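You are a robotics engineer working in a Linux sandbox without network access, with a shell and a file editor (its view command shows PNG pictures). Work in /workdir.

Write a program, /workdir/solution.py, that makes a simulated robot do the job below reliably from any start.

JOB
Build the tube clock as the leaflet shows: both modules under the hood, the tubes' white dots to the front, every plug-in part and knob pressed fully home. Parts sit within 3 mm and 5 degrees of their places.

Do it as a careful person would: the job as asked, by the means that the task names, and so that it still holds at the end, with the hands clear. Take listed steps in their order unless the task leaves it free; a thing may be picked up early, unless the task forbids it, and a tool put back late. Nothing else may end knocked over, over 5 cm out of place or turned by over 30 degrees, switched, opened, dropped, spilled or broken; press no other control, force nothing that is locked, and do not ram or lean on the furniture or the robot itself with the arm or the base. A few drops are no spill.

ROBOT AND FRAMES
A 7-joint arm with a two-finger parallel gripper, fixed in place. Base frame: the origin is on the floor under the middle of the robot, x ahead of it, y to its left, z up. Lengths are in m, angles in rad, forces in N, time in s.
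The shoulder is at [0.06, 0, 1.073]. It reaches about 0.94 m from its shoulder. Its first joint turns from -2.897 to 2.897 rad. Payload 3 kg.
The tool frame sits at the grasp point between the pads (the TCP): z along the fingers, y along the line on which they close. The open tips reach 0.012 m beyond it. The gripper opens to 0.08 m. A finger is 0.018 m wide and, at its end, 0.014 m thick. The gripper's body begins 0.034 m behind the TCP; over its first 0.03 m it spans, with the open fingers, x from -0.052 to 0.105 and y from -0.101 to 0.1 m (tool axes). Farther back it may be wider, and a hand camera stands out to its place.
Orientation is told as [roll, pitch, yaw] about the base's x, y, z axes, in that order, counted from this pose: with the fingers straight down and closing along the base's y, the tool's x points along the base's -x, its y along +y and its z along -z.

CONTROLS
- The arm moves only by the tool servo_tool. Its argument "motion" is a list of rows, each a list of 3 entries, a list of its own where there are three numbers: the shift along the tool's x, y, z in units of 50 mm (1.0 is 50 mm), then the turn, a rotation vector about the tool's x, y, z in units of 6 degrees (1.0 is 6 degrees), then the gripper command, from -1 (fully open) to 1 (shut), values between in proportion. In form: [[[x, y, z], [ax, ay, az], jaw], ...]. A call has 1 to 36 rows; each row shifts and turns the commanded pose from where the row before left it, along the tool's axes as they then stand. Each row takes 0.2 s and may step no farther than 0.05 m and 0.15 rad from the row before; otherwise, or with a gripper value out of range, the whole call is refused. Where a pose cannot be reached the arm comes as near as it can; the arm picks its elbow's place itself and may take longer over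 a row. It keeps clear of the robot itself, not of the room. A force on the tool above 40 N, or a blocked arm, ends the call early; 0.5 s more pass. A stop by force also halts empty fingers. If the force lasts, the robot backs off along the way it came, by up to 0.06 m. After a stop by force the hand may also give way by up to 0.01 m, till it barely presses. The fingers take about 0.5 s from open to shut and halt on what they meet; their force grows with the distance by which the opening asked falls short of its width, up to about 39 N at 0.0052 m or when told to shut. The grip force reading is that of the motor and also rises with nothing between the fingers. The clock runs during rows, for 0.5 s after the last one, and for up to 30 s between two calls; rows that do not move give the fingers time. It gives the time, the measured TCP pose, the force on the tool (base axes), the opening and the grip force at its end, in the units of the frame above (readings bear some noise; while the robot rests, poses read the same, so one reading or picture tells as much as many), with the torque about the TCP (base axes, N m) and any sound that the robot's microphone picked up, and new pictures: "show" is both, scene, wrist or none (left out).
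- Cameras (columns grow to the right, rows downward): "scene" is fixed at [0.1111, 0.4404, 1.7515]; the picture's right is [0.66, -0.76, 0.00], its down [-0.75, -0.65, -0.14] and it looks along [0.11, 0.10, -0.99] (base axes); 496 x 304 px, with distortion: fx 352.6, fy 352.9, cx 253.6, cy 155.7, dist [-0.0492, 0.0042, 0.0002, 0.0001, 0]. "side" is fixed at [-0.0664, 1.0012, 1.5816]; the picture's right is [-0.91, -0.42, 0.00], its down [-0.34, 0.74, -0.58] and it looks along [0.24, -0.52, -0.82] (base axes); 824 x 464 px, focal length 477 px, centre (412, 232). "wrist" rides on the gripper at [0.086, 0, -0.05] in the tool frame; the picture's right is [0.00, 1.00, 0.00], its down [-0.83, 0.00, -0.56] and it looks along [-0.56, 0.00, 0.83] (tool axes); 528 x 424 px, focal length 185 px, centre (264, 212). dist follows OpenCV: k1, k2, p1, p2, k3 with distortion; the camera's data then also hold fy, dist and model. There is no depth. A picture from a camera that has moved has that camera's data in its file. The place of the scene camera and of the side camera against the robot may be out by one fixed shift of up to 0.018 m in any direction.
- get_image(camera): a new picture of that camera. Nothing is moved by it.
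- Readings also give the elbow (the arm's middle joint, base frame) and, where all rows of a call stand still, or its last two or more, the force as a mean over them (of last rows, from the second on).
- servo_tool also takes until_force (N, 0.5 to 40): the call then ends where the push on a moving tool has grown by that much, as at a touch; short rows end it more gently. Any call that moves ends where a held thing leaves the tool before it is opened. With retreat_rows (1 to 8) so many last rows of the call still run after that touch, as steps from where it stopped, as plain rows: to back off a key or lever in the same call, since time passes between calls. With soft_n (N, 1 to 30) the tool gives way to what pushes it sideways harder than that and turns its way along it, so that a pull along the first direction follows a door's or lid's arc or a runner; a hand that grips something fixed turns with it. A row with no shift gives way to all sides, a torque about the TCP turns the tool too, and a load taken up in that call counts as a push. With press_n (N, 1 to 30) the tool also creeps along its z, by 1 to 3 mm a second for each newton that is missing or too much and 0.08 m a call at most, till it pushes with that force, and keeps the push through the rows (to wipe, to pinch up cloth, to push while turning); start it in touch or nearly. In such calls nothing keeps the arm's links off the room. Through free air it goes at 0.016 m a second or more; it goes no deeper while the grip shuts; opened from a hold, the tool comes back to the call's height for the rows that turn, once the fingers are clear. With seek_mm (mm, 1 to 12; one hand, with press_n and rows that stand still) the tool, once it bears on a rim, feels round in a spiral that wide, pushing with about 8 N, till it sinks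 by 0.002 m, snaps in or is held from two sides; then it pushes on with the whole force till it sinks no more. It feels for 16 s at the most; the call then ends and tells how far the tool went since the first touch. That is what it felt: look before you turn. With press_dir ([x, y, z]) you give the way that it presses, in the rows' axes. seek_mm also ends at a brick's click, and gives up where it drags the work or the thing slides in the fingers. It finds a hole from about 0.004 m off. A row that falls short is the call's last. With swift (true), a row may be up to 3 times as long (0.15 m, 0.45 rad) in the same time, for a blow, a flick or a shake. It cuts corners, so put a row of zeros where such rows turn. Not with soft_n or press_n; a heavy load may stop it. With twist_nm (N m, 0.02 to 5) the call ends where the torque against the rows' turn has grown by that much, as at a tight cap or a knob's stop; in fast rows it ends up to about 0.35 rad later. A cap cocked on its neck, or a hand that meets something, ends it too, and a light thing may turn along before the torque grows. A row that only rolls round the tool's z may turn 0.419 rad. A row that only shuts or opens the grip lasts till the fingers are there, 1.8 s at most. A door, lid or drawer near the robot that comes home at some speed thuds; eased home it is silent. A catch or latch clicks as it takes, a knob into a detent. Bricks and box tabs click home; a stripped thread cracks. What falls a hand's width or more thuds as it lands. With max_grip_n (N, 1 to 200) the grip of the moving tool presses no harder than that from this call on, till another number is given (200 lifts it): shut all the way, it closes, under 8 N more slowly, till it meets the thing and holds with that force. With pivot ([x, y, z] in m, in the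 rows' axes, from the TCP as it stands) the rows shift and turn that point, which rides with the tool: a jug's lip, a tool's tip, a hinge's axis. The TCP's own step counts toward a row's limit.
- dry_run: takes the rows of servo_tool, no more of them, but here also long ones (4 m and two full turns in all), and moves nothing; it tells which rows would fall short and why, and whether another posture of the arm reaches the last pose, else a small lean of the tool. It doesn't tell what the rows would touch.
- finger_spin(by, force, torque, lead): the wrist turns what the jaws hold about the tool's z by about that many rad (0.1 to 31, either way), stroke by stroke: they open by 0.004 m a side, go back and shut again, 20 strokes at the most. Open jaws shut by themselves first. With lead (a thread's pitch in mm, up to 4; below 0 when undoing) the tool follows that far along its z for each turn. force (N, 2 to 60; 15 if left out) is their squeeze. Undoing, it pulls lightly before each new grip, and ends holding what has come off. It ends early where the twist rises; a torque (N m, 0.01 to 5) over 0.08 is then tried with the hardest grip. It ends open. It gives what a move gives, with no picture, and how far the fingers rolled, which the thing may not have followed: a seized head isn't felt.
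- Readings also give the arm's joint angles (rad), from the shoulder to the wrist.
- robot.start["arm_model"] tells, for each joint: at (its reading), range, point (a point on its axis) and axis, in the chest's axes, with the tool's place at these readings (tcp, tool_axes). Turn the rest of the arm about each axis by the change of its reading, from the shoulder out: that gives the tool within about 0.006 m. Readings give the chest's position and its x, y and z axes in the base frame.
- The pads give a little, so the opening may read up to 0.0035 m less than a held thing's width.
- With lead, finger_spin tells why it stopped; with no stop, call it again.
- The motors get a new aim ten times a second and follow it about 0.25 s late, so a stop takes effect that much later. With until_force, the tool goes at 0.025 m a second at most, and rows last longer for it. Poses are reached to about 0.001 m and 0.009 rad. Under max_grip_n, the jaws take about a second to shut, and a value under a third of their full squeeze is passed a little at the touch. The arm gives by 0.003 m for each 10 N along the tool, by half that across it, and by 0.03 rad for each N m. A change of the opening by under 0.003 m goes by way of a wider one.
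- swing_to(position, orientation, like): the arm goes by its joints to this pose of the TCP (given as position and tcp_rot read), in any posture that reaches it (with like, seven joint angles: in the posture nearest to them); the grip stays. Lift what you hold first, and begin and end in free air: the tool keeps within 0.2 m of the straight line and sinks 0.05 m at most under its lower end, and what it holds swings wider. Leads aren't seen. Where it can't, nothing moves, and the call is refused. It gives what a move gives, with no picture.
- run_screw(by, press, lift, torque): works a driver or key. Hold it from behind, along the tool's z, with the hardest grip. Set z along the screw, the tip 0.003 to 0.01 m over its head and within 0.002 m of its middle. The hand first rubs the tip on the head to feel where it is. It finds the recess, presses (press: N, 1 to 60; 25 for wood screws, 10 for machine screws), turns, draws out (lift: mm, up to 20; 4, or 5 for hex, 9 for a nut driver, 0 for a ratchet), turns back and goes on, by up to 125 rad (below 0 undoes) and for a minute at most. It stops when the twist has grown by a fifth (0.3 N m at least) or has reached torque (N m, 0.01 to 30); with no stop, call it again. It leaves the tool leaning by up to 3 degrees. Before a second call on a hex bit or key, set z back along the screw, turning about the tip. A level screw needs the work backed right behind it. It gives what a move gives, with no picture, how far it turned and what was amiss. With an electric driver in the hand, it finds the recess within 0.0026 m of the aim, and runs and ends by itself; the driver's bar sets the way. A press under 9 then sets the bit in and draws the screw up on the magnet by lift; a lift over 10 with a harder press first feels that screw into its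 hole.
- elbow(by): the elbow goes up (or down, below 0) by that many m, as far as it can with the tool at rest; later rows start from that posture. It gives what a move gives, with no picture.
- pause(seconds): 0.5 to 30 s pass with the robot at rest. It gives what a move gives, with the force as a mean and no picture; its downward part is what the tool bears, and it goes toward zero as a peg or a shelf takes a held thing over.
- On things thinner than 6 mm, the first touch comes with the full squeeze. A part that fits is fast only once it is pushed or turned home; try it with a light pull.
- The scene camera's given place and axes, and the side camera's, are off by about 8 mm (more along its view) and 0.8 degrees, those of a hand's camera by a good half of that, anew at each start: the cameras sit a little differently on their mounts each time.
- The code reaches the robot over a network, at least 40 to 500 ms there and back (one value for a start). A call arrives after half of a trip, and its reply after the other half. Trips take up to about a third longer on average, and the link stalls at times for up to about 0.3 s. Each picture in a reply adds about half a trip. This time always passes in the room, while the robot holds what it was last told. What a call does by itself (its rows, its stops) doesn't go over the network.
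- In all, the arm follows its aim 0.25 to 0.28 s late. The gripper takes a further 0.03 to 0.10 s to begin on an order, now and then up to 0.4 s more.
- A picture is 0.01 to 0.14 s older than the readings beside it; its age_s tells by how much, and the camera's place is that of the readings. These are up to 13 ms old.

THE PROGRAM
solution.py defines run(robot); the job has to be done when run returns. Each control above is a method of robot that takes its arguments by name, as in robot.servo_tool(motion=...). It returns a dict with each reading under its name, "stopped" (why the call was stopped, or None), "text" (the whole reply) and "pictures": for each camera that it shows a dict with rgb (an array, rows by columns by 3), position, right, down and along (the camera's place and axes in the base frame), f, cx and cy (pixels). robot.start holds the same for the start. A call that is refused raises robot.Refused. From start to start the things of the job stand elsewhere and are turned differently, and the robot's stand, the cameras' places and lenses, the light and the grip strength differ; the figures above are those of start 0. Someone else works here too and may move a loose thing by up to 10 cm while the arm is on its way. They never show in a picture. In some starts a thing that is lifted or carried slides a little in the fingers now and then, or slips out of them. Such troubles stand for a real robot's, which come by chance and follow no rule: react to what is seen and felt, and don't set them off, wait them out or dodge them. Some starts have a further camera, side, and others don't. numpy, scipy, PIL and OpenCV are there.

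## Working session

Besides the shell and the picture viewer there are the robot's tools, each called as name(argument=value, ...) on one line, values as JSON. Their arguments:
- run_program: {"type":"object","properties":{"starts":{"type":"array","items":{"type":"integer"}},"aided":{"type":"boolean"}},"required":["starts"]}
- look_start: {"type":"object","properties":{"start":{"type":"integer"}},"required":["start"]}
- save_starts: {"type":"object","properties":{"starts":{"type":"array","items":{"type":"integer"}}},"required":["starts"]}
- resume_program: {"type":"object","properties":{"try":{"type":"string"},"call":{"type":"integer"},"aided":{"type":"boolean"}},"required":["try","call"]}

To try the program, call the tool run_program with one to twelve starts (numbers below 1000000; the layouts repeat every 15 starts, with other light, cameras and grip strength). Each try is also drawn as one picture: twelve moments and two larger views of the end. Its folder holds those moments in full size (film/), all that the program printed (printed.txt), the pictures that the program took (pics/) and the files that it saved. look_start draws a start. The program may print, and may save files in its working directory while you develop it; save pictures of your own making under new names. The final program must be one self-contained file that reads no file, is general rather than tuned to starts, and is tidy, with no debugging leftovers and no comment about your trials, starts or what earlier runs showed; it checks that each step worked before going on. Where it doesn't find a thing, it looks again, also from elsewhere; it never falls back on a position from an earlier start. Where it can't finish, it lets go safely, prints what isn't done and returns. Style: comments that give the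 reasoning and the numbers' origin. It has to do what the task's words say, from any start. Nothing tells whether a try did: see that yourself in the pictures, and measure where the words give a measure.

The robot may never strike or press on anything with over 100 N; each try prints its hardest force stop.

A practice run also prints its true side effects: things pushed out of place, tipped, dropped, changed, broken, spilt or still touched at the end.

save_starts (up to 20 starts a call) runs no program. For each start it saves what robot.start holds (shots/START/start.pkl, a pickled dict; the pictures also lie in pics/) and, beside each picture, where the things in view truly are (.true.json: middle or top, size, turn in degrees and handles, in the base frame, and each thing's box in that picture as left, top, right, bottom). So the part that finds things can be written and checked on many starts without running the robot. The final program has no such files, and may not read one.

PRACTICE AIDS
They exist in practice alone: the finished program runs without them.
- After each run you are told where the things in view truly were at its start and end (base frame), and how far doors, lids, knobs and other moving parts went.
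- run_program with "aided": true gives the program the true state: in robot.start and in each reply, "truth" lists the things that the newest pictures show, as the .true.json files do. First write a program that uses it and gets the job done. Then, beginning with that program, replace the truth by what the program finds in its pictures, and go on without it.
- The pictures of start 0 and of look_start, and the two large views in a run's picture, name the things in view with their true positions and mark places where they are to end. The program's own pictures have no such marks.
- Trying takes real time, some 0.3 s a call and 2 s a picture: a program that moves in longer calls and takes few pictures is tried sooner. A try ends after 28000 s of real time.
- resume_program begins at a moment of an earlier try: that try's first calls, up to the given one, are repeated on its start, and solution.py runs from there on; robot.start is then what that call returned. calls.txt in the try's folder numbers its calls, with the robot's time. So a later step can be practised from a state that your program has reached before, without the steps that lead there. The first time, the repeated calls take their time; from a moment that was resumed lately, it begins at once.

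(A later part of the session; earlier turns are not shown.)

```bash
cd /workdir && cat src/80_hands.py src/90_job.py; cat dev/note.py
```

```text
# ---------------------------------------------------------------------------
# Handling
# ---------------------------------------------------------------------------


class Hands:
    """Carries out plans, and checks each step by sight and feel."""

    def __init__(self, eyes):
        self.eyes, self.pilot, self.arm, self.bench = eyes, eyes.pilot, eyes.arm, eyes.bench

    def descend(self, *path):
        """Go down at a creep; anything that is in the way stops the hand at 6 N."""
        if not self.arm.move(path, step=10, until_force=6):
            self.check_hold()
            raise Setback(f"the hand met something: {self.arm.reply['stopped']}")

    def check_hold(self):
        """The fingers close on nothing when a part has slipped out."""
        pilot = self.pilot
        if pilot.held and self.arm.gap < 4:
            self.bench.forget(pilot.held)
            name, pilot.held = pilot.held.kind.name, None
            raise Setback(f"the {name} is not in the hand")

    def pick(self, plan):
        arm, pilot, thing, visit = self.arm, self.pilot, plan.thing, plan.fetch
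        arm.grip(visit.opening)
        pilot.travel(visit.over, visit.joints)
        view, seen = self.eyes.snap(), thing.pose
        thing.doubted = True
        if not self.eyes.confirm(thing, view) or self.eyes.missing([view]):
            raise Setback("something has been moved")
        # In the hand the hood will hide the base, so this is the last look at that.
        if thing.kind is HOOD and not self.eyes.confirm(self.bench.base, view):
            raise Setback("the base has been moved")
        # The close look from several sides is better than this one picture, unless the part has been nudged.
        if apart(seen, thing.pose)[0] < 1:
            thing.pose = seen
        tool = thing.pose @ plan.grasp.pose
        self.descend(short_of(tool), tool)
        arm.settle(tool)
        grasp = inverse(thing.pose) @ arm.pose
        arm.grip(0)
        note("gripped", arm.gap, plan.grasp.width, arm.force, untwist(inverse(tool) @ arm.pose))
        # The pads give by up to 3.5 mm.
        if not -4.5 < arm.gap - plan.grasp.width < 2:
            arm.grip(visit.opening)
            raise Setback(f"the fingers missed the {thing.kind.name}")
        # Shutting has drawn the part to the middle between the pads.
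        grasp = grasp @ shift(0, (inverse(grasp) @ plan.grasp.pose)[1, 3], 0)
        pilot.held, pilot.grasp = thing, Grasp(thing.kind, grasp, plan.grasp.width)
        lifted = arm.move([raised(arm.aim, 14)], step=3) and arm.move([raised(tool, visit.over[2, 3] - visit.tool[2, 3])])
        self.check_hold()
        if not lifted:
            raise Setback(f"the {thing.kind.name} does not come up: {arm.reply['stopped']}")

    def look_at_load(self, blind=False):
        """See how the part sits in the hand, and give the picture. A plan stands a small slip only."""
        view, name = self.eyes.snap(), self.pilot.held.kind.name
        note("carried", self.pilot.held, self.arm.gap)
        self.check_hold()
        slip = self.eyes.check_grasp(view)
        note("      -> ", self.pilot.held, self.pilot.grasp.wobble)
        if slip and (slip[0] > 4 or slip[1] > 6):
            raise Slip(f"the {name} has slid by {slip[0]:.0f} mm and swung by {slip[1]:.0f} degrees")
        if not (slip or blind):
            raise Setback(f"the {name} does not show in the hand as it should")
        return view

    def carry(self, plan):
        """Bring the part over its goal."""
        if plan.fetch:
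            self.pick(plan)
        self.pilot.travel(plan.bring.over, plan.bring.joints)

    def let_go(self, plan):
        arm, pilot = self.arm, self.pilot
        arm.unload()
        pilot.held.pose, pilot.held = arm.pose @ inverse(pilot.grasp.pose), None
        arm.grip(plan.bring.opening)
        arm.move([short_of(arm.aim), raised(arm.aim, plan.bring.over[2, 3] - plan.bring.tool[2, 3])], step=10)

    def touch(self, tool):
        """Go down towards a pose till the part bears on something."""
        self.arm.move([tool], step=3, until_force=3)
        self.check_hold()

    def look_again(self, thing):
        """See how a part that has been let go has come to rest."""
        self.bench.forget(thing)
        if thing.kind is HOOD:
            self.eyes.find_hood(self.eyes.sweep())
        elif not self.eyes.inspect(apply(thing.pose, (0, 0, 12)), [thing.kind]):
            raise Setback(f"the {thing.kind.name} is not where it was put")

    def set_down(self, plan):
        """Put a part on a free spot of the mat. That works by touch even if its pose in the hand is unknown."""
        self.carry(plan)
        self.look_at_load(blind=True)
        tool = plan.goal @ self.pilot.grasp.pose
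        if self.arm.move([raised(tool, 8)], step=10, until_force=3):
            self.arm.settle(raised(tool, 8))
            self.touch(raised(tool, -25))
        self.check_hold()
        note("set down", untwist(inverse(tool) @ self.arm.pose), self.arm.force)
        self.let_go(plan)
        self.look_again(plan.thing)

    def abandon(self):
        """With no way to a free spot, lower the part where it is till it bears on something, and let go."""
        arm, pilot = self.arm, self.pilot
        arm.move([raised(arm.aim, self.bench.mat.pose[2, 3] - arm.aim[2, 3])], step=5, until_force=3)
        pilot.held.pose, pilot.held = arm.pose @ inverse(pilot.grasp.pose), None
        arm.grip(min(pilot.grasp.width + 12, 80))

    def offset(self, goal):
        """How far the held part is to the side of a goal, and how high over it."""
        off = (self.arm.pose @ inverse(self.pilot.grasp.pose) - goal)[:3, 3]
        return np.linalg.norm(off[:2]), off[2]

    def enter(self, goal):
        """Work a part into the mouth of its socket with a light push, which cannot jam it. True if it is in."""
        arm, kind = self.arm, self.pilot.held.kind

        def sinks(**options):
            """A part that rests on the rim or in the chamfer has gone in by less than 2.8 mm."""
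            arm.press(10, **options)
            self.check_hold()
            aside, height = self.offset(goal)
            note("   pressed", aside, height, arm.force, arm.reply["torque"], arm.heard.split())
            return "snap" in arm.heard or (aside < 5 and height < kind.stroke - 2.8)

        for count, angle in enumerate(WIGGLES[kind]):
            if count:
                arm.move([raised(arm.aim, goal[2, 3] + kind.stroke + 5 - (arm.aim @ inverse(self.pilot.grasp.pose))[2, 3])], step=5)
                self.look_at_load()
            mouth = raised(goal @ turn("z", angle) @ self.pilot.grasp.pose, kind.stroke + 3)
            if count:
                arm.move([mouth], step=5)
            else:
                self.descend(mouth)
            arm.settle(mouth)
            self.touch(raised(mouth, -kind.stroke - 5))
            note("  touch", angle, *self.offset(goal))
            # A lamp is more likely turned wrongly than off the hole, so it first goes through all its turns.
            if sinks(soft_n=2) or ((kind is not LAMP or count >= 12) and sinks(seek_mm=4)):
                return True
        return False

    def swivel(self, degrees):
        """The aim turned about the held part's axis."""
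        return swivelled(self.arm.aim, (self.arm.pose @ inverse(self.pilot.grasp.pose))[:3, 3], degrees)

    def snap_home(self, goal):
        """Press a part home; that takes 10 to 14 N. A peg that binds is turned a little each way. True at a snap."""
        arm = self.arm
        for force, angle in ((18, 0), (20, 3), (20, -6), (26, 3)):
            arm.press(force, [self.swivel(angle)], soft_n=2)
            aside, height = self.offset(goal)
            note("   home", force, aside, height, arm.force, arm.reply["torque"], arm.heard.split())
            if "snap" in arm.heard or aside > 5 or height < -3:
                break
        return "snap" in arm.heard

    def centre_lamp(self):
        """The lamp's peg has 6 degrees of play each way: feel for both ends and leave it in the middle."""
        arm, ends = self.arm, []
        arm.unload()
        for way in (1, -1):
            # The socket resists with 0.05 N m at 12 degrees; the pads hold about twice that.
            arm.move([self.swivel(32 * way)], spin=0.9, twist_nm=0.05)
            ends.append(arm.pose)
        note("  play", apart(*ends)[1])
        # Friction in the socket leaves the lamp a degree behind the pads.
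        arm.move([self.swivel(min(apart(*ends)[1] / 2, 14.5) + 1)], spin=2)
        arm.press(15, soft_n=2)

    def plug(self, plan, seat=None):
        """Put a part into a seat on the base and press it home, or without a seat into its holder."""
        arm, bench, thing, kind = self.arm, self.bench, plan.thing, plan.thing.kind
        base, goal = bench.base.pose, plan.goal
        self.carry(plan)
        view = self.look_at_load()
        if seat is not None and kind is not HOOD and not self.eyes.confirm(bench.base, view):
            raise Setback("the base has been moved")
        if seat is not None:
            goal = bench.base.pose @ inverse(base) @ goal
        arm.heard = ""
        if not self.enter(goal):
            raise Setback(f"the {kind.name} does not go in")
        snapped = seat is not None and kind is not HOOD and self.snap_home(goal)
        if snapped and kind is LAMP:
            self.centre_lamp()
        if not snapped:
            arm.unload()
            self.look_at_load()
        # A part that may have snapped unheard is not pulled at: it is let go and looked at.
        self.let_go(plan)
        thing.doubted = False
        if snapped:
            bench.fit(thing, seat)
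        if not self.sits(thing, goal) or (seat is not None and not snapped and kind is not HOOD):
            if snapped:
                raise Setback(f"the {kind.name} does not show in its place")
            self.look_again(thing)
        elif seat is not None:
            bench.fit(thing, seat)

    def sits(self, thing, goal):
        """Whether a picture shows a part that has just been let go at its goal, and level."""
        thing.pose = goal
        share = self.eyes.nudge(thing, [self.eyes.snap()], [1.5, 1.5, 0.3, 0.3, 1, 1])
        off = np.abs(apply(thing.pose, thing.kind.hull.points) - apply(goal, thing.kind.hull.points)).max()
        note("sits", share, off, thing)
        return share > 0.3 and off < 3


# Turns (degrees) at which a part is offered to its socket. Each step is under twice the peg's play.
WIGGLES = {BLUE: (0, 5, -5), PURPLE: (0, 5, -5), HOOD: (0, 0.5, -0.5), TUBE: (0, 4, -4, 8, -8), KNOB: (0, 0),
           LAMP: (0, 15, -15, 30, -30, 45, -45, 60, 75, 90, -60, -75, *range(-82, 90, 15))}

# ---------------------------------------------------------------------------
# The job
# ---------------------------------------------------------------------------


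class Job:
    def __init__(self, robot):
        self.robot, self.arm = robot, Arm(robot)
        self.bench = self.pilot = self.eyes = self.hands = None
        self.views = [View(picture) for picture in robot.start["pictures"].values()]
        self.surveys = 0

    def get_bearings(self):
        """Find the mat in the pictures so far, and by it all the large things."""
        arm = self.arm
        mat, quality = find_mat(self.views, arm.kinematics.points[0])
        note("mat", quality)
        if quality < 0.28:
            self.look_round()
            raise Setback("the mat is not in sight")
        bench = Bench(mat)
        eyes = Eyes(Pilot(arm, bench), self.robot.start)
        views = eyes.sweep(20 * self.surveys)
        self.surveys += 1
        self.views = views[:4]
        eyes.calibrate(views)
        self.bench, self.pilot, self.eyes, self.hands = bench, eyes.pilot, eyes, Hands(eyes)
        eyes.spot(views)

    def look_round(self):
        """More pictures while nothing is known: from a little higher up, with the hand turned."""
        arm = self.arm
        tool = tool_at((*arm.pose[:2, 3], max(arm.pose[2, 3], 1150)), heading(arm.pose[:3, 1]) - 90 + 70)
        for goal in (raised(arm.pose, tool[2, 3] - arm.pose[2, 3]), tool):
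            joints = arm.kinematics.posture(goal)
            if joints is not None:
                arm.swing(goal, joints)
        arm.move([], rest=1, show="both")
        self.views = self.views[-3:] + [View(picture) for picture in arm.reply["pictures"].values()]

    def take_stock(self):
        """After a setback: see afresh where everything is, from other sides than before."""
        arm, bench, eyes, pilot = self.arm, self.bench, self.eyes, self.pilot
        arm.move([], rest=3)
        arm.unload()
        if pilot.held and arm.gap < 4:
            bench.forget(pilot.held)
            pilot.held = None
        pilot.rise()
        if not pilot.held:
            arm.grip(80)
        self.surveys += 1
        views = eyes.sweep((0, 25, -25)[self.surveys % 3])
        base = bench.base.pose
        eyes.find_base(views)
        # Once a part is plugged in through it, the hood cannot leave the base.
        pinned = any(thing.kind in (LAMP, TUBE) for thing in bench.fitted)
        for thing in bench.things:
            if thing is not pilot.held and (thing.doubted or (thing.kind is HOOD and not pinned)):
                bench.forget(thing)
        if bench.lacking(HOOD):
            eyes.find_hood(views)
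        else:
            eyes.nudge(bench.base, views, FLAT * [5, 5, 0, 0, 0, 2], reaches=(5, 3, 2, 2))
        for thing in eyes.missing(views):
            bench.forget(thing)
        eyes.spot(views)
        # Unless the base's move explains the setback, a fresh grasp is the best cure.
        if pilot.held and apart(base, bench.base.pose)[0] < 3:
            self.put_right(pilot.held)

    def open_steps(self):
        return self.bench.open_steps() if self.bench else STEPS

    def put_right(self, thing):
        """Set a part down so that it is easier to take. False if it cannot be moved."""
        plan, into_holder = Planner(self.pilot, thing).put_right()
        note("put right", thing, plan, into_holder)
        if plan:
            (self.hands.plug if into_holder else self.hands.set_down)(plan)
        return plan is not None

    def clear_way(self, plan):
        """Move a loose part that is in the way of a plan. False if there is none that can be moved."""
        if not plan or self.pilot.held:
            return False
        movers = plan.bring.movers + plan.fetch.movers
        return any(other is not plan.thing and Obstacles([other]).gap(movers) < 3 and self.put_right(other)
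                   for other in self.bench.loose)

    def advance(self, kind, seats):
        """Fit one part of this kind, or move something so that it can be fitted."""
        bench, held, shoulder = self.bench, self.pilot.held, self.arm.kinematics.points[0]
        if held and held.kind is not kind and self.put_right(held):
            return None
        # Far parts need a tilted hand, for which there is most room while the base is empty.
        parts = sorted((thing for thing in bench.loose if thing.kind is kind and held in (None, thing)),
                       key=lambda thing: -np.linalg.norm(thing.middle - shoulder))
        places = [bench.base.pose @ seat for seat in seats]
        for thing in parts:
            plan = Planner(self.pilot, thing).plug_into(places)
            note("plug", thing, plan)
            if plan:
                return self.hands.plug(plan, seats[np.argmin([apart(place, plan.goal)[0] for place in places])])
        # The lamp topples easily and the hood is large, so they are the last to be moved out of the way.
        sturdy = [thing for thing in bench.loose if thing.kind not in (LAMP, HOOD)]
        for movable, thing in itertools.product((sturdy, bench.loose), parts):
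            unhindered = Planner(self.pilot, thing, movable)
            if self.clear_way(unhindered.plug_into(places)) or (movable is sturdy and self.put_right(thing)):
                return None
            if self.clear_way(unhindered.put_right()[0]):
                return None
        raise Setback(f"there is no way to take a {kind.name}" if parts else f"a {kind.name} is not in sight")

    def review(self):
        """A last look at the clock from the front, which also takes the hand well clear of it."""
        base, eyes = self.bench.base, self.eyes
        views = [eyes.look(apply(base.pose, (x, 0, 70)), heading(base.pose[:3, 1]), -10, 230) for x in (-70, 70)]
        if eyes.missing(views) or not all(eyes.confirm(base, view) for view in views):
            raise Setback("the clock does not look as it should")

    def work(self):
        """Go through the steps; give up on one that fourteen moves have not finished. True if all is done."""
        in_doubt, moves, most_fitted = False, 0, 0
        while moves < 14:
            try:
                moves += 1
                if not self.bench:
                    self.get_bearings()
                elif in_doubt:
                    self.take_stock()
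                in_doubt = False
                if not self.open_steps():
                    self.review()
                    return True
                self.advance(*self.open_steps()[0])
            except Setback as setback:
                print(f"Setback: {setback}.")
                in_doubt = not isinstance(setback, Slip)
            if self.bench and len(self.bench.fitted) > most_fitted:
                moves, most_fitted = 0, len(self.bench.fitted)
        return False

    def give_up(self):
        """Put down what is in the hand, take the hand clear and tell what is left."""
        pilot = self.pilot
        if pilot:
            with contextlib.suppress(Setback):
                if pilot.held:
                    pilot.rise()
                    self.put_right(pilot.held)
            if pilot.held:
                self.hands.abandon()
            pilot.rise()
        left = [f"{len(seats)} x {kind.name}" for kind, seats in self.open_steps()]
        print(f"Not done: {', '.join(left) or 'the last check'}.")


def run(robot):
    job = Job(robot)
    if job.work():
        print("The clock is built.")
    else:
        job.give_up()

# ---- development only ----
import pickle, time, atexit
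CTX = {'log': [], 'truth': {}}
def fmt(x):
    M = CTX.get('bench').mat.pose if CTX.get('bench') else np.eye(4)
    if isinstance(x, Thing):
        P = inverse(M) @ x.pose; s = f"<{x.kind.name.split()[0]} {fmt(P[:3,3])} t{lean(P):.1f} y{heading(P[:3,0]):.1f}"
        T = [t for t in CTX['truth'].values() if x.kind.name.split()[0].replace('knob','brass') in t['name'] and t['name'] != 'clock']
        if T:
            t = min(T, key=lambda t: np.linalg.norm(np.array(t['centre'])*1000-x.middle))
            R = CTX['arm'].pose[:3,:3] if CTX.get('pilot') and CTX['pilot'].held is x else M[:3,:3]
            s += f" err{fmt((x.middle-np.array(t['centre'])*1000)@R)} t{t['tilt']} y{t['yaw']+45:.0f}"
        return s+'>'
    if isinstance(x, Plan):
        g = x.grasp; v = lambda w: 'held' if w is None else f"(y{(heading((inverse(M)@w.tool)[:3,1])+360)%360-180:.0f} t{lean(w.tool@DOWN):.0f} o{w.opening:.0f} r{w.room:.0f})"
        return f"[cost {x.cost:.1f} tcp{fmt(g.pose[:3,3])} tilt {g.tilt:.0f} {v(x.fetch)} -> {fmt((inverse(M)@x.goal)[:3,3])} t{lean(x.goal):.0f} {v(x.bring)}]"
    if isinstance(x, (np.ndarray, list)) and len(x) and not isinstance(x[0], str):
        d = 2 if np.abs(x).max() < .5 else 1
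        return '('+' '.join(f"{round(float(a),d)+0:g}" for a in np.ravel(x))+')'
    if isinstance(x, (float, np.floating)): return f"{x:.2f}"
    return str(x)[:60]
def note(*a):
    arm = CTX.get('arm')
    print(f"{arm.reply['time_s']:.0f}/{CTX.get('calls',0)}/{len(CTX['log'])}" if arm else '', *map(fmt, a), file=CTX.get('out'), flush=True)
_read, _snap, _einit = Arm.read, Eyes.snap, Eyes.__init__
def read(self, reply):
    _read(self, reply); CTX['calls'] = CTX.get('calls', -1)+1; CTX['arm'] = self
    if reply.get('pictures') and reply.get('truth'): CTX['truth'] = {i: t for i, t in enumerate(reply['truth'])}
    if reply.get('heard') and 'snap' not in reply['heard']: note('HEARD', reply['heard'])
    if reply['stopped'] and 'as much as was asked' not in reply['stopped']: note('    STOP', reply['stopped'][:60], reply['stopped'][60:120])
def snap(self):
    v = _snap(self); a = self.arm; b = self.bench
    CTX['log'].append(dict(T=a.pose, gap=a.gap, pic=a.reply['pictures']['wrist'], truth=a.reply.get('truth'), q=a.joints, mount=self.mount, mat=b.mat.pose, t=a.reply['time_s'],
        leaflet=b.leaflet.pose, base=b.base.pose, things=[(t.kind.name, t.pose, t in b.fitted, t is self.pilot.held) for t in list(b.fitted)+b.loose]))
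    return v
def einit(self, *a):
    _einit(self, *a); CTX['bench'] = self.bench; CTX['mount'] = self.mount; CTX['pilot'] = self.pilot; CTX['mat'] = self.bench.mat.pose
Arm.read, Eyes.snap, Eyes.__init__ = read, snap, einit
_sinit = Setback.__init__
def sinit(self, *a):
    Exception.__init__(self, *a); arm=CTX.get('arm')
    note('SETBACK', *a, *((apply(inverse(CTX['bench'].mat.pose), arm.pose[:3,3]), arm.force, arm.gap) if arm and CTX.get('bench') else ()))
Setback.__init__ = sinit
_run = run
def run(robot):
    t = time.process_time(); CTX['out'] = open('notes.txt', 'w')
    try: _run(robot)
    finally:
        pickle.dump(dict(log=CTX['log'], mat=CTX.get('mat'), mount=CTX.get('mount')), open('log.pkl', 'wb')); note('END cpu', time.process_time()-t)
```

```bash
cd /workdir && cat dev/ed.py dev/seq.py dev/t13.py dev/rep.py dev/pr.sh dev/t6.py dev/t14.py; ls runs | tail -30
```

```text
def edit(p,*pairs):
    p='/workdir/src/'+p; s=open(p).read()
    for a,b in pairs:
        assert a in s,(p,a)
        s=s.replace(a,b)
    open(p,'w').write(s)
def between(p,a,b,new):
    p='/workdir/src/'+p; s=open(p).read(); i=s.index(a); j=s.index(b,i) if b else len(s); open(p,'w').write(s[:i]+new+s[j:])
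# offline planner sequence from a logged state: seq.py RUN IDX
from rep import *
from fake import Fake
def job_at(run,i):
    L=Log(run); e,bench=L.state(i); n=int(run.split('start')[1])%15
    job=Job(Fake(n)); job.bench=bench; job.pilot=Pilot(job.arm,bench); job.hands=A(); CTX['pilot']=job.pilot
    for t in list(bench.fitted):
        bench.fitted[t]=min((s for k,ss in STEPS if k is t.kind for s in ss),key=lambda s:apart(s,bench.fitted[t])[0])
    for t in bench.loose: t.oriented=lean(t.pose)<5 or t.kind is not TUBE
    def done(plan,seat=None):
        t=plan.thing; t.pose=plan.goal; t.oriented=True
        if seat is not None: bench.forget(t); bench.fitted[t]=seat
    job.hands.plug=job.hands.set_down=done
    return job,L
if __name__=='__main__':
    job,L=job_at(sys.argv[1],int(sys.argv[2]))
    for i in range(int(sys.argv[3]) if len(sys.argv)>3 else 20):
        if job.open_steps():
            t=time.time(); job.advance(*job.open_steps()[0]); print('   %.1f s'%(time.time()-t))
from seq import *
for run,i,seed in (('021_start52',8,(220,-92,5)),('021_start59',8,(216,-88,12)),('021_start59',17,(212,-76,19))):
    job,L=job_at(run,i); b=job.bench; arm=job.arm; f=arm.robot; l=L.L[i]
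    print(run,i,'q',L.L[i-1]['q'],l['q'],l['T'][:3,3], 'limits',arm.kinematics.limits.T)
    f.q=l['q']; f.T=l['T']; arm.read(f.reply()); arm.aim=arm.pose; f.verbose=True
    e=Eyes(job.pilot,f.start); e.mount=l['mount']
    tool,joints=e.viewpoint(apply(b.mat.pose,seed),heading(b.mat.pose[:3,1])-130,-10,150); print(tool[:3,3],joints)
    try: job.pilot.travel(tool,joints)
    except Setback as s: print(s)
    for s in np.linspace(0,1,6):
        q=l['q']+(joints-l['q'])*s; T,pts,_=arm.kinematics.forward(q); print('   ',T[:3,3].round(),'elbow',pts[3].round(),'wrist',pts[5].round(),round(job.pilot.gap_at(q,job.pilot.airspace()),1))
from core import *
class A: pass
KINDS={k.name:k for k in KIT}
class Log:
    def __init__(s,run):
        s.D=pickle.load(open(glob.glob(f'/workdir/runs/{run}*')[0]+'/log.pkl','rb')); s.L=s.D['log']
    def state(s,i):
        l=s.L[i]; b=Bench(l['mat']); b.leaflet.pose=l['leaflet']; b.base.pose=l['base']; e=Eyes.__new__(Eyes); e.bench=b; e.mount=l['mount']; e.pilot=A(); e.pilot.held=None
        for n,P,f,h in l['things']:
            t=Thing(KINDS[n],P)
            if f: b.fitted[t]=inverse(b.base.pose)@P
            else: b.loose.append(t)
            if h: e.pilot.held=t; e.pilot.grasp=Grasp(t.kind,inverse(P)@l['T'],min({p[2] for p in t.kind.pinches},key=lambda w:abs(w-1.7-l['gap'])))
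        s.e,s.b=e,b; CTX['bench']=b; s.truth(i); return e,b
    def truth(s,i): CTX['truth']=dict(enumerate(s.L[i]['truth'] or []))
    def view(s,i):
        l=s.L[i]; v=View(l['pic'],l['T'],hand(l['T'],l['gap'])); v.pose=l['T']@s.e.mount; v.balance(s.b.things); return v
def show(ims,cols,scale=1): mont(ims,cols,scale,'/workdir/pics/a.png')
#!/bin/bash
# pr.sh RUNDIR-glob [grep pattern]
for d in $(ls -d runs/$1*/); do echo "## $d"; grep -E "${2:-.}" $d/notes.txt | sed -e 's/  */ /g' | cut -c1-${3:-190}; done
# in-hand fits on all logged first carried pictures:  t6.py KIND [show]
from rep import *
import core
def cases(kind,runs=('017','018','019','021','022','023','024','025')):
    for d in sorted(d for r in runs for d in glob.glob(f'/workdir/runs/{r}_*/log.pkl')):
        run=d.split('/')[-2]; L=Log(run); prev=None
        for i,l in enumerate(L.L):
            h=[t for t in l['things'] if t[3]]
            if h and prev is None and kind in h[0][0] and l['truth']: yield run,L,i
            prev=h or None
def err(t,l):
    T=[x for x in l['truth'] if t.kind.name.split()[0].replace('knob','brass') in x['name']]
    x=min(T,key=lambda x:np.linalg.norm(np.array(x['centre'])*1000-t.middle)); d=t.middle-np.array(x['centre'])*1000
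    a=l['T'][:3,1]; return np.array([d@unit(np.cross(a,-UP)),d@a,d[2],lean(t.pose)-x['tilt']])
if __name__=='__main__':
    ims=[]
    for run,L,i in cases(sys.argv[1]):
        e,b=L.state(i); v=L.view(i); t=e.pilot.held; l=L.L[i]; out=[]; core.note=lambda *a: out.append(' '.join(map(fmt,a[1:])))
        g=e.pilot.grasp; before=err(t,l); r=e.check_grasp(v); n=len(Edges(v,t,b.things,2).points)
        print(run[:3]+run[9:],i,'tilt %+.0f'%(g.tilt*np.sign(g.pose[2,0])),fmt(before),'->',fmt(err(t,l)),out[0] if out else '','n',n,'' if r else 'NONE')
        if len(sys.argv)>2 and f'{run[9:]}:{i}' in sys.argv[2:]: ims.append(overlay(v,b.things,[t],t.middle,(55,85),2.5))
    if ims: show(ims,4)
# injected slides: t14.py KIND [slides]
from t6 import *
import collections
def load(l):
    L=Log.__new__(Log); L.L=[l]; e,b=L.state(0); return e,b,L.view(0)
def group(l):
    e,b,v=load(l); g=e.pilot.grasp; return e.pilot.held.kind.name.split()[0], int(round(g.tilt*np.sign(g.pose[2,0])/15))*15
if __name__=='__main__':
    core.note=lambda *a:None
    C=pickle.load(open('inhand.pkl','rb')); count=collections.Counter(); t0=time.time(); bad=0; n=0; E=[]
    for run,i,l in C:
        k=group(l)
        if sys.argv[1] not in k[0] and sys.argv[1]!='all' or count[k]>=4: continue
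        count[k]+=1; out=[]
        for s in map(float,sys.argv[2:] or (0,3,7,13)):
            e,b,v=load(l); t=e.pilot.held
            if abs(err(t,l)[2])>2.5 and s: continue
            t.pose=raised(t.pose,s); e.pilot.grasp=Grasp(t.kind,inverse(t.pose)@l['T'],e.pilot.grasp.width)
            if s and e.pilot.grasp.depth<1: continue
            r=e.check_grasp(v); d=err(t,l); ok=r and abs(d[2])<2 and abs(d[3])<4 and abs(d[0])<2; bad+=not ok; n+=1; E.append(d)
            out.append(f"{s:.0f}:"+('ok' if ok else ('NONE' if not r else '')+fmt(d)))
        if any('ok' not in o for o in out): print(k,run[:3]+run[9:],i,*out)
    print('bad',bad,'of',n,'median err',np.median(np.abs(E),axis=0),'%.0f s'%(time.time()-t0))
007_start1
008_start1
009_start1
010_start1
011_start1
012_start15
012_start19
012_start23
013_start1
014_start1
015_start1
016_start1
017_start0
017_start4
017_start8
018_start0
018_start4
018_start8
019_start33
019_start35
019_start39
019_start42
019_start43
020_start39
021_start47
021_start51
021_start52
021_start55
021_start56
021_start59
```

```bash
cd /workdir && cat runs/021_start52/notes.txt | cut -c1-220 | tail -25; echo; cat runs/021_start59/notes.txt | cut -c1-220 | tail -12; echo;  cat runs/021_start56/notes.txt | cut -c1-220 | tail -32
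```

```text
655/264/88 hood 0.90 <hood (-0.3 -69.7 0) t1.0 y-0.0 err(-0.1 0.7 -0.5) t0 y0>
655/264/88 hood <hood (-0.1 -70.1 -0.2) t0.1 y-0.0 err(0.1 0.6 -0.7) t0 y0>
655/264/88 seed blue module (212 -84 19) 0.59
690/273/90 SETBACK a swing was refused: it found no way there; nothing moved (232.4 -118.5 166.7) (0 -0.2 0.9) 80.30
723/292/97 base 0.68 0.34
723/292/97 hood 0.90 <hood (-1.8 -70.1 -0.4) t0.2 y0.0 err(-1.6 0.6 -0.9) t0 y0>
723/292/97 hood <hood (-0.1 -70.1 -0.1) t0.1 y-0.0 err(0.1 0.6 -0.7) t0 y0>
723/292/97 seed blue module (212 -84 19) 0.66
757/301/99 SETBACK a swing was refused: it found no way there; nothing moved (232.1 -118.8 167.3) (-0.3 0.2 0.7) 80.30
789/318/106 base 0.69 0.27
789/318/106 hood 0.90 <hood (-0.9 -70.4 0.1) t0.0 y-0.1 err(-0.7 0.3 -0.4) t0 y0>
789/318/106 hood <hood (-0.1 -70.2 -0.1) t0.2 y-0.0 err(0.1 0.5 -0.6) t0 y0>
789/318/106 seed blue module (220 -92 5) 0.63
822/327/108 SETBACK a swing was refused: it found no way there; nothing moved (237.4 -119 166.4) (0.7 -0.2 -0.1) 80.30
858/346/115 base 0.70 0.28
858/346/115 hood 0.89 <hood (-1.5 -70 0) t0.0 y-0.4 err(-1.3 0.6 -0.5) t0 y0>
858/346/115 hood <hood (-0.4 -70.2 0.1) t0.2 y-0.0 err(-0.16 0.47 -0.39) t0 y0>
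858/346/115 seed blue module (220 -92 5) 0.62
893/355/117 SETBACK a swing was refused: it found no way there; nothing moved (237.6 -119 166.7) (0 0.1 -0.6) 80.30
927/374/124 base 0.68 0.34
927/374/124 hood 0.90 <hood (-1.3 -69.9 0.1) t0.5 y-0.0 err(-1.1 0.6 -0.4) t0 y0>
927/374/124 hood <hood (0 -70 -0.1) t0.0 y-0.1 err(0.1 0.7 -0.7) t0 y0>
927/374/124 seed blue module (212 -84 19) 0.65
960/383/126 SETBACK a swing was refused: it found no way there; nothing moved (232.3 -118.6 167.2) (-0.2 -0.2 0.2) 80.30
960/383/126 END cpu 283.56

737/273/104 SETBACK there is no free way for the hand (245.4 -67.3 102.5) (-0.01 -0.16 -0.29) 80.20
769/289/111 base 0.72 0.32
769/289/111 hood 0.91 <hood (-1.1 -70.1 0) t0.1 y-0.3 err(-1.5 -0.4 -0.4) t0 y0>
769/289/111 hood <hood (0.1 -70.1 0.1) t0.4 y0.0 err(-0.36 -0.34 -0.24) t0 y0>
769/289/111 seed blue module (212 -80 19) 0.60
788/290/111 SETBACK a swing was refused: it found no way there; nothing moved (271.9 -89.5 197.8) (0 0.1 -0.4) 80.20
818/306/118 base 0.69 0.38
818/306/118 hood 0.91 <hood (-0.5 -70.3 0.2) t0.3 y-0.1 err(-0.9 -0.7 -0.2) t0 y0>
818/306/118 hood <hood (0.2 -70.1 0) t0.0 y-0.0 err(-0.25 -0.37 -0.34) t0 y0>
818/306/118 seed blue module (212 -84 19) 0.63
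849/313/120 SETBACK a swing was refused: it found no way there; nothing moved (262 -116.3 160.6) (-0.1 -0.5 0.3) 80.20
849/313/120 END cpu 283.22

1059/382/108 base 0.37 0.81
1059/382/108 put right <number (218.2 -51.5 176.3) t27.0 y135.3 err(4.9 0.3 -9.4) t30 y136> None False
1059/382/108 plug <number (218.2 -51.5 176.3) t27.0 y135.3 err(4.9 0.3 -9.4) t30 y136> None
1059/382/108 put right <number (218.2 -51.5 176.3) t27.0 y135.3 err(4.9 0.3 -9.4) t30 y136> None False
1059/382/108 SETBACK there is no way to take a number tube (208.2 -61.6 206.5) (0.09 0.29 0.04) 18.50
1122/398/115 base 0.35 0.80
1122/398/115 put right <number (244.4 -68.3 176.2) t26.9 y160.1 err(5.1 0.6 -9.3) t30 y161> None False
1122/398/115 plug <number (244.4 -68.3 176.2) t26.9 y160.1 err(5.1 0.6 -9.3) t30 y161> None
1122/398/115 put right <number (244.4 -68.3 176.2) t26.9 y160.1 err(5.1 0.6 -9.3) t30 y161> None False
1122/398/115 SETBACK there is no way to take a number tube (239.6 -81.6 206.4) (0.14 -0.18 -0.25) 18.50
1186/415/122 base 0.36 0.81
1186/415/122 put right <number (275.7 -72.9 176) t27.0 y-174.9 err(4.6 0.2 -9.1) t31 y186> None False
1186/415/122 plug <number (275.7 -72.9 176) t27.0 y-174.9 err(4.6 0.2 -9.1) t31 y186> None
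1186/415/122 put right <number (275.7 -72.9 176) t27.0 y-174.9 err(4.6 0.2 -9.1) t31 y186> None False
1186/415/122 SETBACK there is no way to take a number tube (276.9 -87.1 206.2) (0.35 0.02 -0.19) 18.50
1252/431/129 base 0.37 0.80
1252/431/129 put right <number (218.3 -51 176.1) t27.0 y135.3 err(4.5 0.5 -9.2) t31 y136> None False
1252/431/129 plug <number (218.3 -51 176.1) t27.0 y135.3 err(4.5 0.5 -9.2) t31 y136> None
1252/431/129 put right <number (218.3 -51 176.1) t27.0 y135.3 err(4.5 0.5 -9.2) t31 y136> None False
1252/431/129 SETBACK there is no way to take a number tube (208.3 -61.2 206.3) (0.04 0.04 -0.48) 18.50
1314/447/136 base 0.36 0.80
1314/447/136 put right <number (244.3 -68.4 176) t27.0 y160.1 err(5.2 0.6 -10.1) t31 y161> None False
1314/447/136 plug <number (244.3 -68.4 176) t27.0 y160.1 err(5.2 0.6 -10.1) t31 y161> None
1314/447/136 put right <number (244.3 -68.4 176) t27.0 y160.1 err(5.2 0.6 -10.1) t31 y161> None False
1314/447/136 SETBACK there is no way to take a number tube (239.6 -81.8 206.2) (0.36 0.04 -0.17) 18.50
1377/463/143 base 0.36 0.81
1377/463/143 put right <number (275.1 -72.2 175.5) t27.0 y-174.7 err(5.2 0.7 -9.6) t31 y186> None False
1377/463/143 plug <number (275.1 -72.2 175.5) t27.0 y-174.7 err(5.2 0.7 -9.6) t31 y186> None
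1377/463/143 put right <number (275.1 -72.2 175.5) t27.0 y-174.7 err(5.2 0.7 -9.6) t31 y186> None False
1377/463/143 SETBACK there is no way to take a number tube (276.5 -86.4 205.7) (-0.33 0.44 -0.18) 18.50
1377/463/143 put right <number (275.1 -72.2 175.5) t27.0 y-174.7 err(5.2 0.7 -9.6) t31 y186> None False
1419/466/143 END cpu 606.53
```

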